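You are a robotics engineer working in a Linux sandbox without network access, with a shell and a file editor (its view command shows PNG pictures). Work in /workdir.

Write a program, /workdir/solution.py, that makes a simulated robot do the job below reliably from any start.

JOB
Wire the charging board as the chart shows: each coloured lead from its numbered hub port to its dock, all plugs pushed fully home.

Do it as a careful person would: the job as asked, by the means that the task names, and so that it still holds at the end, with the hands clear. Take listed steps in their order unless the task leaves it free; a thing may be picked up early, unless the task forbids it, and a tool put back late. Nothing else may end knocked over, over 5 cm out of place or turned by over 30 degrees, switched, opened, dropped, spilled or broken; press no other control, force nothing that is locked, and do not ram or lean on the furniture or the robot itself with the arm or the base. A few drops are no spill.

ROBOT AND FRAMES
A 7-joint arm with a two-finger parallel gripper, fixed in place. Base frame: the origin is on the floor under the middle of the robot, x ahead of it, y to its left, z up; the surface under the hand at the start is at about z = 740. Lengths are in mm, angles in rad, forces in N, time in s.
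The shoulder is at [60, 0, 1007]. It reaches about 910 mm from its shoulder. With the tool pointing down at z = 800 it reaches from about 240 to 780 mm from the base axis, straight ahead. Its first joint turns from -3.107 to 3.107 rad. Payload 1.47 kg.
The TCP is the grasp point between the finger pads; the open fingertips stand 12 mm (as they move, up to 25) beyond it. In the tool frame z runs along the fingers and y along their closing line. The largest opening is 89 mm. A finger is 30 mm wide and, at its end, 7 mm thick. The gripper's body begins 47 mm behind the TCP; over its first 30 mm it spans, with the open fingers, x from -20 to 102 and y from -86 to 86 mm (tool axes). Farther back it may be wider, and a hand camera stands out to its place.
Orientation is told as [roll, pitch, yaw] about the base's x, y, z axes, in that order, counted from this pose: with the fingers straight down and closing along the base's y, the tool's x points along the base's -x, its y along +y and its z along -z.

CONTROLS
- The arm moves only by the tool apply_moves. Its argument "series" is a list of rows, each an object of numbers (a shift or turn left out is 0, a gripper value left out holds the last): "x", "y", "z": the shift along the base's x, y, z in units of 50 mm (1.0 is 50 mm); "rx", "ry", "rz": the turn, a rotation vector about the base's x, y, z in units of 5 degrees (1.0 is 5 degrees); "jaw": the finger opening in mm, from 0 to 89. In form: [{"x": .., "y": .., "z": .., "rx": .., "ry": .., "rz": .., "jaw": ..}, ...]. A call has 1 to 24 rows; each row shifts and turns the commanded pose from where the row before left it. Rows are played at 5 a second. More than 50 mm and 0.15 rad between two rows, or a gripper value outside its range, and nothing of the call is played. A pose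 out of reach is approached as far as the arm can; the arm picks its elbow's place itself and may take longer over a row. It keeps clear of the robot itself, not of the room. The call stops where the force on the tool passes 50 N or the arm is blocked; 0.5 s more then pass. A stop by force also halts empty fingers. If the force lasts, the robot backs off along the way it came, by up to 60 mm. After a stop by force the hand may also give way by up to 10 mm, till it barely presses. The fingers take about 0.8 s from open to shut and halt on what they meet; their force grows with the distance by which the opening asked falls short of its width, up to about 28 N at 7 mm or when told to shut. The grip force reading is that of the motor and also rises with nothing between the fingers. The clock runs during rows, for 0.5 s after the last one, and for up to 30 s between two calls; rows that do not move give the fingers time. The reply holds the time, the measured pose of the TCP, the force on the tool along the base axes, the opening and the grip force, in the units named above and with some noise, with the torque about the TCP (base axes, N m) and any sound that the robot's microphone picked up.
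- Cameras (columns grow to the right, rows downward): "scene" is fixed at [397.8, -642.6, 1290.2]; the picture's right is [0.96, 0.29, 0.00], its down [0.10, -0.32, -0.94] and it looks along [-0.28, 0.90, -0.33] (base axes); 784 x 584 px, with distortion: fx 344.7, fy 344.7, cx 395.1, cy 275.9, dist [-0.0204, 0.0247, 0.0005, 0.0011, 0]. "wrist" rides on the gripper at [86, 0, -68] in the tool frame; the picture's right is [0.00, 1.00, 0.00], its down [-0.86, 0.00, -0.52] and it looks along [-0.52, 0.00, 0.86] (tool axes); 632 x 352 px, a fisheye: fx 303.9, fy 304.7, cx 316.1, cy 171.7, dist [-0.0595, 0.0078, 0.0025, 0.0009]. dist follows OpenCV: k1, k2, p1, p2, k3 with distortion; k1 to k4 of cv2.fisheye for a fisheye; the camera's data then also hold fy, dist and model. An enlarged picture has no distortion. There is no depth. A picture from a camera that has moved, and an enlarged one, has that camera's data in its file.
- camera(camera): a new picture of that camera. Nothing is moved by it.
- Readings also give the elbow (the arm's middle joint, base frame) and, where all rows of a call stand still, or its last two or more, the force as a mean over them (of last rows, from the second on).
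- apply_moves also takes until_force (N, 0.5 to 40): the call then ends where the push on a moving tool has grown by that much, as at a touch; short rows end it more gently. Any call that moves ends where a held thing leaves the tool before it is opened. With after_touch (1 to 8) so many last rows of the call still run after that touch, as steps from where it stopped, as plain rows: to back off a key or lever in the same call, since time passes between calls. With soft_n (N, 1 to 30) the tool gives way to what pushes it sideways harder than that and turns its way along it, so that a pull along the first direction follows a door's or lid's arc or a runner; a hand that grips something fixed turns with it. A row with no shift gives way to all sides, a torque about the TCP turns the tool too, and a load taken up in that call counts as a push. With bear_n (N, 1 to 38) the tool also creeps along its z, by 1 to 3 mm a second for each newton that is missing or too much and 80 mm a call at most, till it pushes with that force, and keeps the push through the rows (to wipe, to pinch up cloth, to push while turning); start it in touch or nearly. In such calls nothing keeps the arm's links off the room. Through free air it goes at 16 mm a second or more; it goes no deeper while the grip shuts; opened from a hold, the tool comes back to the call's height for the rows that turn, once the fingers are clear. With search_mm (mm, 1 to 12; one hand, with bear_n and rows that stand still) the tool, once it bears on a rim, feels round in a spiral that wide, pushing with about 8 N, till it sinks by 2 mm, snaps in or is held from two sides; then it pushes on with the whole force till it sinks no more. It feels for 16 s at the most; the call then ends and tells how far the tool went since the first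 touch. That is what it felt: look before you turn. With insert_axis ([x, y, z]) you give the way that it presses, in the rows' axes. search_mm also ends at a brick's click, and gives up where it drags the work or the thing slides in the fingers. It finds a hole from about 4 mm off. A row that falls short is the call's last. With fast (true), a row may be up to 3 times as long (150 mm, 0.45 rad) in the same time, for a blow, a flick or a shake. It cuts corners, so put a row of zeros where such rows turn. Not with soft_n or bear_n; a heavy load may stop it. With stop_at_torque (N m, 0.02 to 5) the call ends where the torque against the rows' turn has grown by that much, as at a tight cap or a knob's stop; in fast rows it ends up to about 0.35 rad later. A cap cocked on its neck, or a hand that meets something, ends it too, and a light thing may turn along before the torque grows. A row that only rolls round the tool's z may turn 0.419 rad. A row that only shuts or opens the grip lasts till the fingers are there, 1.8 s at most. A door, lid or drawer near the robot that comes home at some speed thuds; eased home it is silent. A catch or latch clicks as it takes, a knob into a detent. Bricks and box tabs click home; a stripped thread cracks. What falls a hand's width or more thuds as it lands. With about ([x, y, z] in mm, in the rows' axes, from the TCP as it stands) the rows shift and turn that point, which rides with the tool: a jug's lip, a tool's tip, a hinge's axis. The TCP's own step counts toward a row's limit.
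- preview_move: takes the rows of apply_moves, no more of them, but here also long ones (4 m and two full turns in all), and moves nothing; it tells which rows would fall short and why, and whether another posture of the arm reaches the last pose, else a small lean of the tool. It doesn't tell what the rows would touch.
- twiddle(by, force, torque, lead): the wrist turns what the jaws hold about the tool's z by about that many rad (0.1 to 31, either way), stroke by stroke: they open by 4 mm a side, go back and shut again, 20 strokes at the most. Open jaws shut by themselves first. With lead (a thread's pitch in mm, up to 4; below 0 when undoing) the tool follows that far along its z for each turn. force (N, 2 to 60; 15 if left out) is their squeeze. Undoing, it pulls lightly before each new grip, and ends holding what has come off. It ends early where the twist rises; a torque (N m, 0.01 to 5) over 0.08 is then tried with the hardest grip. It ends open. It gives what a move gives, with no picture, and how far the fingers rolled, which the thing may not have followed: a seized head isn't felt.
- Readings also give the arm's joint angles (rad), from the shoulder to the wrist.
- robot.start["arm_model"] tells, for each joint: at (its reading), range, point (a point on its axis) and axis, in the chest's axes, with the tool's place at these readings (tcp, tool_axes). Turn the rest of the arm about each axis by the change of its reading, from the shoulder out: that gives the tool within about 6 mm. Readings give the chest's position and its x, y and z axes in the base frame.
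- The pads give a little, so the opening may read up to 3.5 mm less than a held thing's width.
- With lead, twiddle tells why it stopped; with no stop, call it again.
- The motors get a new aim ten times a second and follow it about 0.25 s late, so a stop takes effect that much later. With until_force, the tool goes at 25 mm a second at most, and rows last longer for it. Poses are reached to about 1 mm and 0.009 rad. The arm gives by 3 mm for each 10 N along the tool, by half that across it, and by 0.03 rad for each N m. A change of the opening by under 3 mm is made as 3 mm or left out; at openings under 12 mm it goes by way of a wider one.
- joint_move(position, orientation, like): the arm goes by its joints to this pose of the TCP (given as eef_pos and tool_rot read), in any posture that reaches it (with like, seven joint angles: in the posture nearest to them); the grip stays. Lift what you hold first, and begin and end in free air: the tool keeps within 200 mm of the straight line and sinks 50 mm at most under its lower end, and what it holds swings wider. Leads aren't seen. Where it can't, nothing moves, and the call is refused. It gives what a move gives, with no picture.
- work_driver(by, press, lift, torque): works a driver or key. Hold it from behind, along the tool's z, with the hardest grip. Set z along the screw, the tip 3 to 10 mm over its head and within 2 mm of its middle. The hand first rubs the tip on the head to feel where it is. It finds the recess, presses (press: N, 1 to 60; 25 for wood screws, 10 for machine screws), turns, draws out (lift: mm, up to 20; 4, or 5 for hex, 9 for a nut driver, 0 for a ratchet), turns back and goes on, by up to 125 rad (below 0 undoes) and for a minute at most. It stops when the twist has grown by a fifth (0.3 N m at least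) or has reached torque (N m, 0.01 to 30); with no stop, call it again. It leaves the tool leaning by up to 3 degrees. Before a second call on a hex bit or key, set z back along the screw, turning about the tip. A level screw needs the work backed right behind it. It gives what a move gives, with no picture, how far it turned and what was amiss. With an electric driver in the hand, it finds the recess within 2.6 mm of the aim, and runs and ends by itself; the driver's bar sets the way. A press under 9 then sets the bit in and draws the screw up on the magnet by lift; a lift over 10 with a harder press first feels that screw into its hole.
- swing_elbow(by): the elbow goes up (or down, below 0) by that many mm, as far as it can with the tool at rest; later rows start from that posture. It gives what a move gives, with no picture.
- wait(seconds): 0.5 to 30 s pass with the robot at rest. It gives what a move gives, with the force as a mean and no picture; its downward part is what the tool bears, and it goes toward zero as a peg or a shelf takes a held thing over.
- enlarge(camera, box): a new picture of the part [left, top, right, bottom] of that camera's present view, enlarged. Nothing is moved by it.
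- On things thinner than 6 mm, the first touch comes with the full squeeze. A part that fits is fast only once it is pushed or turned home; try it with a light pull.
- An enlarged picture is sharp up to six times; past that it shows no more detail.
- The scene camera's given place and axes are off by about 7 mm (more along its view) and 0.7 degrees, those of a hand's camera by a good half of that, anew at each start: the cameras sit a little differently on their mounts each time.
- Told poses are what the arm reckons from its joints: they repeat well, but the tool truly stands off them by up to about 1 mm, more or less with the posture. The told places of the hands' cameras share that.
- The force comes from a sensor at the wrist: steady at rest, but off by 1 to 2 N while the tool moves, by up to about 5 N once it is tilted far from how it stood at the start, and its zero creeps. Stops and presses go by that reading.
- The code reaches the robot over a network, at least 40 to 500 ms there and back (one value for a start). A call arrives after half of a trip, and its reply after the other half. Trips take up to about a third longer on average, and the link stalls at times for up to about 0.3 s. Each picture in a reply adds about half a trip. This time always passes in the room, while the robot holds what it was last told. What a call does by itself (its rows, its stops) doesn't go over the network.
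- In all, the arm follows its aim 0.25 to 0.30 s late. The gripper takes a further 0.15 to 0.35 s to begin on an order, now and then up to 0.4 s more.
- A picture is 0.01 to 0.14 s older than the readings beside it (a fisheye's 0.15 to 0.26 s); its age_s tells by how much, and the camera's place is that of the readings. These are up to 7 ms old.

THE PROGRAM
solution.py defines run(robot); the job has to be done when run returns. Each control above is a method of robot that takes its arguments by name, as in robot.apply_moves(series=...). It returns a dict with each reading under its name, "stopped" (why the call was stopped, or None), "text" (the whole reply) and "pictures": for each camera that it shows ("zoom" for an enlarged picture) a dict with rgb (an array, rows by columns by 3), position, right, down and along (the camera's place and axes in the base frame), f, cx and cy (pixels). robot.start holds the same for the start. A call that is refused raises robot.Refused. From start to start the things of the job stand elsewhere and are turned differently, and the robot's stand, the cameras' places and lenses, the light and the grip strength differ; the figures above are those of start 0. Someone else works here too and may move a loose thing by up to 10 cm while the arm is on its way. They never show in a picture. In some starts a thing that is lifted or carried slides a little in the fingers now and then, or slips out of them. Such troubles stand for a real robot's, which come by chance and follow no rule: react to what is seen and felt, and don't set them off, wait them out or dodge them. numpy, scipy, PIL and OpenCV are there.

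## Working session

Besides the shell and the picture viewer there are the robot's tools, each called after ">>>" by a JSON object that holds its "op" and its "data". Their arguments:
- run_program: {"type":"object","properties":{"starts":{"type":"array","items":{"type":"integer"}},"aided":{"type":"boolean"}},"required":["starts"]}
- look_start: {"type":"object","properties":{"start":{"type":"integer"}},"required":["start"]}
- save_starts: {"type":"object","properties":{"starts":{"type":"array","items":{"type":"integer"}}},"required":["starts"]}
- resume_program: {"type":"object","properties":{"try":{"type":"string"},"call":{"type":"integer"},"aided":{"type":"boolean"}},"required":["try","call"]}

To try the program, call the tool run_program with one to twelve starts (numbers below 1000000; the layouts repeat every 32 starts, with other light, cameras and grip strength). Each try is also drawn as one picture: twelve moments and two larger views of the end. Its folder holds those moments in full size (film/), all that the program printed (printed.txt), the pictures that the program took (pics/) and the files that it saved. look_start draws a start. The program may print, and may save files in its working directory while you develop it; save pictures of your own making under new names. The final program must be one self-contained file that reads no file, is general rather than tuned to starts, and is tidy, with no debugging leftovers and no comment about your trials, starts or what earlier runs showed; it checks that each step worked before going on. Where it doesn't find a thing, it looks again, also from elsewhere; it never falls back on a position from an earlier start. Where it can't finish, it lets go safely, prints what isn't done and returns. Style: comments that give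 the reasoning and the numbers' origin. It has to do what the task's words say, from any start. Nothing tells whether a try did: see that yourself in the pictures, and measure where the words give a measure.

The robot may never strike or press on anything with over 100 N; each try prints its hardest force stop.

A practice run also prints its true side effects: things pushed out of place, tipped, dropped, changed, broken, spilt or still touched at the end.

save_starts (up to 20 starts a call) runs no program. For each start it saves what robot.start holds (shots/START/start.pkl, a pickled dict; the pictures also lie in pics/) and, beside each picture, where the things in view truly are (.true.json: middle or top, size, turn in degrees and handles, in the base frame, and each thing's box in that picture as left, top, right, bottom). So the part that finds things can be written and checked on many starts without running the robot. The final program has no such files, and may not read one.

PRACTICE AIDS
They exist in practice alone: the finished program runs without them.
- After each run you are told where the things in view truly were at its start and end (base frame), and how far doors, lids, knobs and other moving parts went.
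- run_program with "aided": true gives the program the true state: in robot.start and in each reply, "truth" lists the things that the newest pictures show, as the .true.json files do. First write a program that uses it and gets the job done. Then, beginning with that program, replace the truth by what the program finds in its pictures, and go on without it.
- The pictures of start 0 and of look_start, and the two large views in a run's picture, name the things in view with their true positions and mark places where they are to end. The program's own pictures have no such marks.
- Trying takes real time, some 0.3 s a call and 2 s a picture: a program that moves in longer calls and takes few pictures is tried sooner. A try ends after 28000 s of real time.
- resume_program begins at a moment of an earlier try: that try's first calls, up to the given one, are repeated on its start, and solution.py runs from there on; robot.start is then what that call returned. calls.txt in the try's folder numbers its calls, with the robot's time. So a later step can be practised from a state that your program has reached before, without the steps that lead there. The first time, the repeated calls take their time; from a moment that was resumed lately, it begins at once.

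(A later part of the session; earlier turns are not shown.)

>>> {"op": "run_program", "data": {"starts": [2,6,11,12,14,16,17,19,21,24,25,31]}}

```text
start 2: the program ran to its end; ended at 1917 s after 937 calls; force stops 0; side effects: ch green lead a on the floor; ch green lead b on the floor; picture: runs/021_start2/film.png
truly, at the start (base frame, mm): blue lead middle [330.0, 220.0, 743.0]; blue plug middle [220.0, 295.0, 745.0], turned 43.0 degrees; blue plug middle [265.0, 335.0, 745.0], turned 43.0 degrees; orange lead middle [155.0, 487.0, 744.0]; orange plug middle [271.0, 418.0, 745.0], turned -106.0 degrees; orange plug middle [287.0, 477.0, 746.0], turned -110.0 degrees; green lead middle [148.0, 488.0, 744.0]; green plug middle [152.0, 353.0, 745.0], turned -164.0 degrees; green plug middle [209.0, 370.0, 746.0], turned -164.0 degrees; red lead middle [441.0, 249.0, 743.0]; red plug middle [353.0, 349.0, 745.0], turned 28.0 degrees; red plug middle [407.0, 377.0, 745.0], turned 28.0 degrees; water flosser middle [629.0, 269.0, 907.0], turned -48.0 degrees; lash curler middle [543.0, 366.0, 864.0], turned -48.0 degrees
truly, at the end (base frame, mm): blue lead middle [235.0, 502.0, 772.0]; blue plug middle [333.0, 488.0, 780.0], turned -49.0 degrees; blue plug middle [259.0, 569.0, 781.0], turned -49.0 degrees; orange lead middle [207.0, 510.0, 762.0]; orange plug middle [360.0, 458.0, 780.0], turned -49.0 degrees; orange plug middle [174.0, 667.0, 780.0], turned -48.0 degrees; green lead middle [-60.0, 267.0, 4.0]; red lead middle [388.0, 274.0, 764.0]; red plug middle [414.0, 398.0, 780.0], turned -48.0 degrees; red plug middle [486.0, 315.0, 780.0], turned -47.0 degrees; water flosser middle [629.0, 269.0, 907.0], turned -48.0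 degrees; lash curler middle [543.0, 366.0, 864.0], turned -48.0 degrees
the move with the lead is held up
the blue plug for the face brush has slid in the fingers
the move with the lead is held up
the green lead has no free place to take hold of
the green lead has no free place to take hold of
the green lead has no free place to take hold of
the green lead has no free place to take hold of
the green lead has no free place to take hold of
the green lead has no free place to take hold of
the green lead has no free place to take hold of
the green lead has no free place to take hold of
the move with the lead is held up
the fingers met something 9 mm above the table
the move with the lead is held up
the green lead has no free place to take hold of
the green lead has no free place to take hold of
the green lead has no free place to take hold of
the green lead has no free place to take hold of
the green lead has no free place to take hold of
the green lead has no free place to take hold of
the green lead has no free place to take hold of
the green lead has no free place to take hold of
the green lead has no free place to take hold of
the green lead has no free place to take hold of
the green lead has no free place to take hold of
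the green lead has no free place to take hold of
rounds 46 left ['green plug for port 3', 'green plug for the flosser']

start 6: the program ran to its end; ended at 1354 s after 568 calls; force stops 0; side effects: none; picture: runs/021_start6/film.png
truly, at the start (base frame, mm): blue lead middle [440.0, 139.0, 743.0]; blue plug middle [351.0, 238.0, 745.0], turned 29.0 degrees; blue plug middle [405.0, 266.0, 745.0], turned 29.0 degrees; orange lead middle [272.0, 460.0, 743.0]; orange plug middle [386.0, 390.0, 745.0], turned -108.0 degrees; orange plug middle [405.0, 446.0, 746.0], turned -109.0 degrees; green lead middle [180.0, 466.0, 743.0]; green plug middle [231.0, 342.0, 745.0], turned -145.0 degrees; green plug middle [279.0, 378.0, 746.0], turned -146.0 degrees; red lead middle [618.0, 109.0, 743.0]; red plug middle [546.0, 221.0, 745.0], turned 20.0 degrees; red plug middle [603.0, 240.0, 745.0], turned 20.0 degrees; face brush middle [459.0, 538.0, 853.0], turned -50.0 degrees; travel toothbrush middle [378.0, 639.0, 915.0], turned -50.0 degrees; lash curler middle [681.0, 280.0, 864.0], turned -50.0 degrees
truly, at the end (base frame, mm): blue lead middle [342.0, 433.0, 756.0]; blue plug middle [476.0, 408.0, 780.0], turned -50.0 degrees; blue plug middle [404.0, 491.0, 780.0], turned -50.0 degrees; orange lead middle [352.0, 435.0, 770.0]; orange plug middle [502.0, 377.0, 780.0], turned -50.0 degrees; orange plug middle [322.0, 591.0, 780.0], turned -49.0 degrees; green lead middle [542.0, 181.0, 766.0]; green plug middle [527.0, 347.0, 780.0], turned -50.0 degrees; green plug middle [708.0, 133.0, 780.0], turned -50.0 degrees; red lead middle [486.0, 203.0, 769.0]; red plug middle [553.0, 316.0, 780.0], turned -50.0 degrees; red plug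 middle [623.0, 231.0, 780.0], turned 130.0 degrees; travel toothbrush middle [378.0, 639.0, 915.0], turned -50.0 degrees; face brush middle [459.0, 538.0, 853.0], turned -50.0 degrees
the lead slipped out of the fingers
rounds 15 left []

start 11: the program ran to its end; ended at 2920 s after 1034 calls; force stops 0; side effects: none; picture: runs/021_start11/film.png
truly, at the start (base frame, mm): blue lead middle [634.0, 137.0, 743.0]; blue plug middle [502.0, 162.0, 745.0], turned 65.0 degrees; blue plug middle [529.0, 216.0, 745.0], turned 65.0 degrees; orange lead middle [455.0, 447.0, 743.0]; orange plug middle [476.0, 317.0, 745.0], turned -159.0 degrees; orange plug middle [533.0, 337.0, 746.0], turned -159.0 degrees; green lead middle [273.0, 496.0, 743.0]; green plug middle [301.0, 365.0, 745.0], turned -155.0 degrees; green plug middle [355.0, 391.0, 746.0], turned -155.0 degrees; red lead middle [712.0, 124.0, 743.0]; red plug middle [602.0, 200.0, 745.0], turned 44.0 degrees; red plug middle [647.0, 238.0, 745.0], turned 42.0 degrees; lash curler middle [742.0, 298.0, 864.0], turned -49.0 degrees; face brush middle [516.0, 551.0, 853.0], turned -49.0 degrees
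truly, at the end (base frame, mm): blue lead middle [486.0, 289.0, 766.0]; blue plug middle [535.0, 420.0, 780.0], turned -44.0 degrees; blue plug middle [453.0, 305.0, 748.0], turned -80.0 degrees; orange lead middle [425.0, 459.0, 774.0]; orange plug middle [561.0, 392.0, 780.0], turned -50.0 degrees; orange plug middle [377.0, 602.0, 780.0], turned -48.0 degrees; green lead middle [649.0, 190.0, 765.0]; green plug middle [588.0, 361.0, 780.0], turned -48.0 degrees; green plug middle [772.0, 151.0, 780.0], turned -49.0 degrees; red lead middle [549.0, 249.0, 772.0]; red plug middle [614.0, 332.0, 780.0], turned -49.0 degrees; red plug middle [685.0, 248.0, 780.0], turned 131.0 degrees; water flosser middle [828.0, 200.0, 907.0], turned -49.0 degrees; lash curler middle [742.0, 298.0, 864.0], turned -49.0 degrees
the blue plug for the face brush has slid in the fingers
the fingers met something 3 mm above the table
the move with the lead is held up
the move with the lead is held up
the move with the lead is held up
the move with the lead is held up
the move with the lead is held up
the move with the lead is held up
the move with the lead is held up
the move with the lead is held up
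the blue plug for the face brush is not where it was seen
rounds 37 left ['blue plug for the face brush']

start 12: the program ran to its end; ended at 1129 s after 490 calls; force stops 0; side effects: none; picture: runs/021_start12/film.png
truly, at the start (base frame, mm): blue lead middle [317.0, 217.0, 743.0]; blue plug middle [217.0, 306.0, 745.0], turned 36.0 degrees; blue plug middle [267.0, 340.0, 745.0], turned 36.0 degrees; orange lead middle [148.0, 496.0, 743.0]; orange plug middle [223.0, 386.0, 745.0], turned -133.0 degrees; orange plug middle [264.0, 430.0, 746.0], turned -133.0 degrees; green lead middle [11.0, 434.0, 741.0]; green plug middle [133.0, 380.0, 745.0], turned -101.0 degrees; green plug middle [144.0, 438.0, 746.0], turned -101.0 degrees; red lead middle [527.0, 217.0, 743.0]; red plug middle [412.0, 284.0, 745.0], turned 47.0 degrees; red plug middle [454.0, 327.0, 745.0], turned 47.0 degrees; travel toothbrush middle [175.0, 718.0, 915.0], turned -44.0 degrees; face brush middle [266.0, 625.0, 853.0], turned -44.0 degrees
truly, at the end (base frame, mm): blue lead middle [183.0, 448.0, 756.0]; blue plug middle [295.0, 497.0, 780.0], turned -45.0 degrees; blue plug middle [215.0, 573.0, 780.0], turned 137.0 degrees; orange lead middle [172.0, 511.0, 761.0]; orange plug middle [323.0, 469.0, 780.0], turned -44.0 degrees; orange plug middle [123.0, 665.0, 780.0], turned -44.0 degrees; green lead middle [379.0, 301.0, 765.0]; green plug middle [352.0, 442.0, 780.0], turned -44.0 degrees; green plug middle [553.0, 247.0, 780.0], turned -45.0 degrees; red lead middle [343.0, 298.0, 760.0]; red plug middle [381.0, 414.0, 780.0], turned -44.0 degrees; red plug middle [459.0, 336.0, 780.0], turned -44.0 degrees; travel toothbrush middle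 [175.0, 718.0, 915.0], turned -44.0 degrees; face brush middle [266.0, 625.0, 853.0], turned -44.0 degrees
rounds 11 left []

start 14: the program ran to its end; ended at 1166 s after 558 calls; force stops 0; side effects: none; picture: runs/021_start14/film.png
truly, at the start (base frame, mm): blue lead middle [359.0, 215.0, 743.0]; blue plug middle [274.0, 318.0, 745.0], turned 27.0 degrees; blue plug middle [328.0, 344.0, 745.0], turned 27.0 degrees; orange lead middle [270.0, 492.0, 744.0]; orange plug middle [353.0, 391.0, 745.0], turned -128.0 degrees; orange plug middle [391.0, 438.0, 746.0], turned -128.0 degrees; green lead middle [191.0, 596.0, 743.0]; green plug middle [245.0, 474.0, 745.0], turned -143.0 degrees; green plug middle [293.0, 509.0, 746.0], turned -143.0 degrees; red lead middle [476.0, 225.0, 743.0]; red plug middle [399.0, 334.0, 745.0], turned 22.0 degrees; red plug middle [455.0, 355.0, 745.0], turned 22.0 degrees; face brush middle [397.0, 627.0, 853.0], turned -50.0 degrees; travel toothbrush middle [316.0, 728.0, 915.0], turned -50.0 degrees
truly, at the end (base frame, mm): blue lead middle [286.0, 466.0, 761.0]; blue plug middle [413.0, 497.0, 780.0], turned -51.0 degrees; blue plug middle [342.0, 580.0, 780.0], turned -50.0 degrees; orange lead middle [296.0, 527.0, 764.0]; orange plug middle [439.0, 466.0, 779.0], turned -51.0 degrees; orange plug middle [259.0, 680.0, 780.0], turned -49.0 degrees; green lead middle [477.0, 258.0, 777.0]; green plug middle [465.0, 435.0, 780.0], turned -49.0 degrees; green plug middle [645.0, 221.0, 780.0], turned 129.0 degrees; red lead middle [436.0, 279.0, 772.0]; red plug middle [491.0, 404.0, 780.0], turned -49.0 degrees; red plug middle [560.0, 320.0, 780.0], turned 130.0 degrees; water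 flosser middle [702.0, 269.0, 907.0], turned -50.0 degrees; lash curler middle [618.0, 369.0, 864.0], turned -50.0 degrees
the green plug for the flosser has slid in the fingers
rounds 13 left []

start 16: the program ran to its end; ended at 1129 s after 490 calls; force stops 0; side effects: none; picture: runs/021_start16/film.png
truly, at the start (base frame, mm): blue lead middle [452.0, 16.0, 742.0]; blue plug middle [390.0, 134.0, 745.0], turned 15.0 degrees; blue plug middle [448.0, 148.0, 745.0], turned 15.0 degrees; orange lead middle [290.0, 509.0, 743.0]; orange plug middle [340.0, 397.0, 745.0], turned -156.0 degrees; orange plug middle [395.0, 422.0, 746.0], turned -156.0 degrees; green lead middle [337.0, 380.0, 743.0]; green plug middle [338.0, 246.0, 745.0], turned -167.0 degrees; green plug middle [396.0, 260.0, 746.0], turned -167.0 degrees; red lead middle [628.0, 165.0, 743.0]; red plug middle [513.0, 217.0, 745.0], turned 64.0 degrees; red plug middle [541.0, 271.0, 745.0], turned 64.0 degrees; water flosser middle [734.0, 189.0, 907.0], turned -47.0 degrees; lash curler middle [645.0, 283.0, 864.0], turned -47.0 degrees
truly, at the end (base frame, mm): blue lead middle [305.0, 363.0, 761.0]; blue plug middle [432.0, 399.0, 780.0], turned -47.0 degrees; blue plug middle [355.0, 478.0, 780.0], turned -47.0 degrees; orange lead middle [313.0, 417.0, 763.0]; orange plug middle [460.0, 370.0, 780.0], turned -47.0 degrees; orange plug middle [267.0, 573.0, 780.0], turned -46.0 degrees; green lead middle [540.0, 182.0, 767.0]; green plug middle [487.0, 340.0, 780.0], turned -46.0 degrees; green plug middle [680.0, 138.0, 780.0], turned 133.0 degrees; red lead middle [465.0, 203.0, 759.0]; red plug middle [515.0, 311.0, 780.0], turned -46.0 degrees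; red plug middle [589.0, 231.0, 780.0], turned -47.0 degrees; water flosser middle [734.0, 189.0, 907.0], turned -47.0 degrees; lash curler middle [645.0, 283.0, 864.0], turned -47.0 degrees
rounds 11 left []

start 17: the program ran to its end; ended at 1065 s after 489 calls; force stops 0; side effects: none; picture: runs/021_start17/film.png
truly, at the start (base frame, mm): blue lead middle [402.0, 96.0, 742.0]; blue plug middle [365.0, 224.0, 745.0], turned 3.0 degrees; blue plug middle [425.0, 226.0, 745.0], turned 3.0 degrees; orange lead middle [418.0, 408.0, 743.0]; orange plug middle [455.0, 293.0, 745.0], turned -166.0 degrees; orange plug middle [514.0, 306.0, 746.0], turned -166.0 degrees; green lead middle [127.0, 405.0, 741.0]; green plug middle [241.0, 335.0, 745.0], turned -109.0 degrees; green plug middle [260.0, 390.0, 746.0], turned -109.0 degrees; red lead middle [605.0, 113.0, 743.0]; red plug middle [519.0, 214.0, 745.0], turned 28.0 degrees; red plug middle [573.0, 241.0, 745.0], turned 28.0 degrees; lash curler middle [673.0, 228.0, 864.0], turned -52.0 degrees
truly, at the end (base frame, mm): blue lead middle [344.0, 334.0, 760.0]; blue plug middle [472.0, 363.0, 780.0], turned -52.0 degrees; blue plug middle [403.0, 449.0, 780.0], turned 128.0 degrees; orange lead middle [335.0, 386.0, 756.0]; orange plug middle [497.0, 331.0, 780.0], turned -53.0 degrees; orange plug middle [324.0, 552.0, 779.0], turned 130.0 degrees; green lead middle [560.0, 136.0, 769.0]; green plug middle [522.0, 299.0, 780.0], turned -51.0 degrees; green plug middle [694.0, 79.0, 780.0], turned 128.0 degrees; red lead middle [493.0, 155.0, 760.0]; red plug middle [546.0, 268.0, 780.0], turned -52.0 degrees; red plug middle [613.0, 181.0, 780.0], turned -52.0 degrees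; travel toothbrush middle [383.0, 598.0, 915.0], turned -52.0 degrees; face brush middle [460.0, 493.0, 853.0], turned -52.0 degrees
rounds 11 left []

start 19: the program ran to its end; ended at 1094 s after 462 calls; force stops 0; side effects: none; picture: runs/021_start19/film.png
truly, at the start (base frame, mm): blue lead middle [652.0, 121.0, 743.0]; blue plug middle [560.0, 217.0, 745.0], turned 31.0 degrees; blue plug middle [613.0, 247.0, 745.0], turned 31.0 degrees; orange lead middle [332.0, 511.0, 743.0]; orange plug middle [444.0, 439.0, 745.0], turned -110.0 degrees; orange plug middle [465.0, 495.0, 746.0], turned -110.0 degrees; green lead middle [218.0, 432.0, 743.0]; green plug middle [323.0, 351.0, 745.0], turned -115.0 degrees; green plug middle [349.0, 405.0, 746.0], turned -115.0 degrees; red lead middle [589.0, 249.0, 743.0]; red plug middle [459.0, 291.0, 745.0], turned 53.0 degrees; red plug middle [496.0, 338.0, 745.0], turned 53.0 degrees; travel toothbrush middle [357.0, 715.0, 915.0], turned -45.0 degrees; face brush middle [447.0, 620.0, 853.0], turned -45.0 degrees
truly, at the end (base frame, mm): blue lead middle [350.0, 459.0, 755.0]; blue plug middle [474.0, 492.0, 780.0], turned -46.0 degrees; blue plug middle [395.0, 569.0, 780.0], turned 134.0 degrees; orange lead middle [353.0, 517.0, 761.0]; orange plug middle [502.0, 464.0, 780.0], turned -46.0 degrees; orange plug middle [304.0, 662.0, 780.0], turned -45.0 degrees; green lead middle [554.0, 273.0, 773.0]; green plug middle [530.0, 435.0, 780.0], turned 135.0 degrees; green plug middle [728.0, 238.0, 780.0], turned -46.0 degrees; red lead middle [520.0, 285.0, 761.0]; red plug middle [558.0, 407.0, 780.0], turned -45.0 degrees; red plug middle [635.0, 328.0, 780.0],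 turned -46.0 degrees; travel toothbrush middle [357.0, 715.0, 915.0], turned -45.0 degrees; face brush middle [447.0, 620.0, 853.0], turned -45.0 degrees
rounds 10 left []

start 21: the program ran to its end; ended at 2466 s after 1045 calls; force stops 0; side effects: none; picture: runs/021_start21/film.png
truly, at the start (base frame, mm): blue lead middle [391.0, 189.0, 743.0]; blue plug middle [264.0, 228.0, 745.0], turned 60.0 degrees; blue plug middle [294.0, 279.0, 745.0], turned 53.0 degrees; orange lead middle [218.0, 559.0, 743.0]; orange plug middle [233.0, 430.0, 745.0], turned -166.0 degrees; orange plug middle [291.0, 445.0, 746.0], turned -166.0 degrees; green lead middle [79.0, 465.0, 743.0]; green plug middle [154.0, 355.0, 745.0], turned -133.0 degrees; green plug middle [195.0, 399.0, 746.0], turned -133.0 degrees; red lead middle [358.0, 253.0, 744.0]; red plug middle [274.0, 355.0, 745.0], turned 30.0 degrees; red plug middle [327.0, 382.0, 745.0], turned 28.0 degrees; lash curler middle [536.0, 353.0, 864.0], turned -50.0 degrees; face brush middle [316.0, 612.0, 853.0], turned -50.0 degrees; water flosser middle [619.0, 253.0, 907.0], turned -50.0 degrees; travel toothbrush middle [235.0, 714.0, 915.0], turned -50.0 degrees
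truly, at the end (base frame, mm): blue lead middle [216.0, 487.0, 758.0]; blue plug middle [71.0, 642.0, 750.0], turned -16.0 degrees; blue plug middle [289.0, 321.0, 752.0], turned -119.0 degrees; orange lead middle [185.0, 492.0, 756.0]; orange plug middle [357.0, 451.0, 780.0], turned -51.0 degrees; orange plug middle [178.0, 666.0, 780.0], turned -49.0 degrees; green lead middle [387.0, 301.0, 763.0]; green plug middle [382.0, 420.0, 779.0], turned -51.0 degrees; green plug middle [561.0, 206.0, 780.0], turned -53.0 degrees; red lead middle [100.0, 452.0, 747.0]; red plug middle [90.0, 571.0, 751.0], turned -26.0 degrees; red plug middle [210.0, 414.0, 745.0], turned -74.0 degrees; water flosser middle [619.0, 253.0, 907.0], turned -50.0 degrees; lash curler middle [536.0, 353.0, 864.0], turned -50.0 degrees
the red plug for the lash curler is not where it was seen
the move with the lead is held up
the move with the lead is held up
the move with the lead is held up
the blue plug for the face brush is not where it was seen
the move with the lead is held up
the blue plug for the face brush is not where it was seen
the blue plug for the face brush is not where it was seen
the blue plug for the face brush is not where it was seen
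the red plug for the lash curler is not where it was seen
the grip on the red plug reads 10.0 mm
the red plug for the lash curler is not where it was seen
the red plug for the lash curler is not where it was seen
the blue plug for the face brush is not where it was seen
the blue plug for port 1 is not where it was seen
the blue plug for the face brush is not where it was seen
the red plug for the lash curler is not where it was seen
rounds 48 left ['blue plug for port 1', 'blue plug for the face brush', 'red plug for port 4', 'red plug for the lash curler']

start 24: the program ran to its end; ended at 990 s after 461 calls; force stops 0; side effects: none; picture: runs/021_start24/film.png
truly, at the start (base frame, mm): blue lead middle [428.0, 186.0, 743.0]; blue plug middle [298.0, 215.0, 745.0], turned 65.0 degrees; blue plug middle [325.0, 269.0, 745.0], turned 65.0 degrees; orange lead middle [105.0, 539.0, 743.0]; orange plug middle [212.0, 460.0, 745.0], turned -113.0 degrees; orange plug middle [236.0, 515.0, 746.0], turned -113.0 degrees; green lead middle [79.0, 315.0, 738.0]; green plug middle [208.0, 281.0, 745.0], turned -92.0 degrees; green plug middle [210.0, 340.0, 746.0], turned -92.0 degrees; red lead middle [399.0, 244.0, 744.0]; red plug middle [293.0, 334.0, 745.0], turned 16.0 degrees; red plug middle [351.0, 349.0, 745.0], turned 16.0 degrees; face brush middle [225.0, 628.0, 853.0], turned -39.0 degrees; travel toothbrush middle [126.0, 713.0, 915.0], turned -39.0 degrees; lash curler middle [491.0, 416.0, 864.0], turned -39.0 degrees
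truly, at the end (base frame, mm): blue lead middle [187.0, 460.0, 780.0]; blue plug middle [265.0, 503.0, 780.0], turned 141.0 degrees; blue plug middle [179.0, 572.0, 780.0], turned -39.0 degrees; orange lead middle [139.0, 504.0, 767.0]; orange plug middle [296.0, 478.0, 780.0], turned -40.0 degrees; orange plug middle [79.0, 654.0, 780.0], turned -38.0 degrees; green lead middle [434.0, 319.0, 765.0]; green plug middle [327.0, 453.0, 780.0], turned -38.0 degrees; green plug middle [544.0, 276.0, 780.0], turned -39.0 degrees; red lead middle [366.0, 295.0, 760.0]; red plug middle [358.0, 427.0, 780.0], turned -38.0 degrees; red plug middle [442.0, 357.0, 780.0], turned -40.0 degrees; travel toothbrush middle [126.0, 713.0, 915.0], turned -39.0 degrees; face brush middle [225.0, 628.0, 853.0], turned -39.0 degrees
rounds 9 left []

start 25: the program ran to its end; ended at 1351 s after 592 calls; force stops 0; side effects: ch green lead a on the floor; ch green lead b on the floor; picture: runs/021_start25/film.png
truly, at the start (base frame, mm): blue lead middle [514.0, 5.0, 743.0]; blue plug middle [412.0, 91.0, 745.0], turned 37.0 degrees; blue plug middle [461.0, 126.0, 745.0], turned 37.0 degrees; orange lead middle [264.0, 388.0, 743.0]; orange plug middle [391.0, 367.0, 745.0], turned -88.0 degrees; orange plug middle [396.0, 395.0, 746.0], turned -97.0 degrees; green lead middle [247.0, 329.0, 743.0]; green plug middle [324.0, 218.0, 745.0], turned -132.0 degrees; green plug middle [361.0, 263.0, 746.0], turned -134.0 degrees; red lead middle [594.0, 183.0, 743.0]; red plug middle [475.0, 244.0, 745.0], turned 50.0 degrees; red plug middle [515.0, 289.0, 745.0], turned 50.0 degrees; travel toothbrush middle [260.0, 623.0, 915.0], turned -42.0 degrees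; face brush middle [354.0, 532.0, 853.0], turned -42.0 degrees
truly, at the end (base frame, mm): blue lead middle [261.0, 364.0, 761.0]; blue plug middle [387.0, 406.0, 780.0], turned -43.0 degrees; blue plug middle [305.0, 479.0, 780.0], turned -42.0 degrees; orange lead middle [265.0, 423.0, 765.0]; orange plug middle [416.0, 379.0, 780.0], turned -44.0 degrees; orange plug middle [210.0, 568.0, 780.0], turned -42.0 degrees; green lead middle [-24.0, 454.0, 4.0]; red lead middle [438.0, 208.0, 760.0]; red plug middle [475.0, 325.0, 780.0], turned -42.0 degrees; red plug middle [556.0, 249.0, 780.0], turned -43.0 degrees; water flosser middle [703.0, 218.0, 907.0], turned -42.0 degrees; lash curler middle [607.0, 305.0, 864.0], turned -42.0 degrees
the green lead has no free place to take hold of
the green lead has no free place to take hold of
the green lead has no free place to take hold of
the green lead has no free place to take hold of
the green lead has no free place to take hold of
the green lead has no free place to take hold of
the green lead has no free place to take hold of
the green lead has no free place to take hold of
the green lead has no free place to take hold of
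the green lead has no free place to take hold of
the green lead has no free place to take hold of
the green lead has no free place to take hold of
the green lead has no free place to take hold of
the green lead has no free place to take hold of
the green lead has no free place to take hold of
the green lead has no free place to take hold of
the green lead has no free place to take hold of
the green lead has no free place to take hold of
rounds 30 left ['green plug for port 3', 'green plug for the flosser']

start 31: the program ran to its end; ended at 1284 s after 581 calls; force stops 0; side effects: none; picture: runs/021_start31/film.png
truly, at the start (base frame, mm): blue lead middle [449.0, 192.0, 743.0]; blue plug middle [336.0, 261.0, 745.0], turned 45.0 degrees; blue plug middle [379.0, 303.0, 745.0], turned 45.0 degrees; orange lead middle [157.0, 655.0, 743.0]; orange plug middle [193.0, 534.0, 745.0], turned -161.0 degrees; orange plug middle [249.0, 553.0, 746.0], turned -161.0 degrees; green lead middle [121.0, 532.0, 743.0]; green plug middle [197.0, 436.0, 745.0], turned -145.0 degrees; green plug middle [246.0, 471.0, 746.0], turned -145.0 degrees; red lead middle [411.0, 307.0, 743.0]; red plug middle [295.0, 381.0, 745.0], turned 15.0 degrees; red plug middle [354.0, 395.0, 745.0], turned 15.0 degrees; water flosser middle [626.0, 389.0, 907.0], turned -41.0 degrees; lash curler middle [528.0, 475.0, 864.0], turned -41.0 degrees
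truly, at the end (base frame, mm): blue lead middle [170.0, 572.0, 758.0]; blue plug middle [305.0, 569.0, 780.0], turned -42.0 degrees; blue plug middle [221.0, 641.0, 780.0], turned -41.0 degrees; orange lead middle [180.0, 572.0, 764.0]; orange plug middle [335.0, 543.0, 780.0], turned -42.0 degrees; orange plug middle [124.0, 726.0, 780.0], turned -40.0 degrees; green lead middle [416.0, 354.0, 766.0]; green plug middle [366.0, 517.0, 780.0], turned -40.0 degrees; green plug middle [577.0, 333.0, 780.0], turned -41.0 degrees; red lead middle [412.0, 351.0, 770.0]; red plug middle [396.0, 490.0, 780.0], turned -40.0 degrees; red plug middle [478.0, 417.0, 780.0], turned 139.0 degrees; water flosser middle [626.0, 389.0, 907.0], turned -41.0 degrees; lash curler middle [528.0, 475.0, 864.0], turned -41.0 degrees
the blue plug for the face brush has slid in the fingers
rounds 15 left []
```

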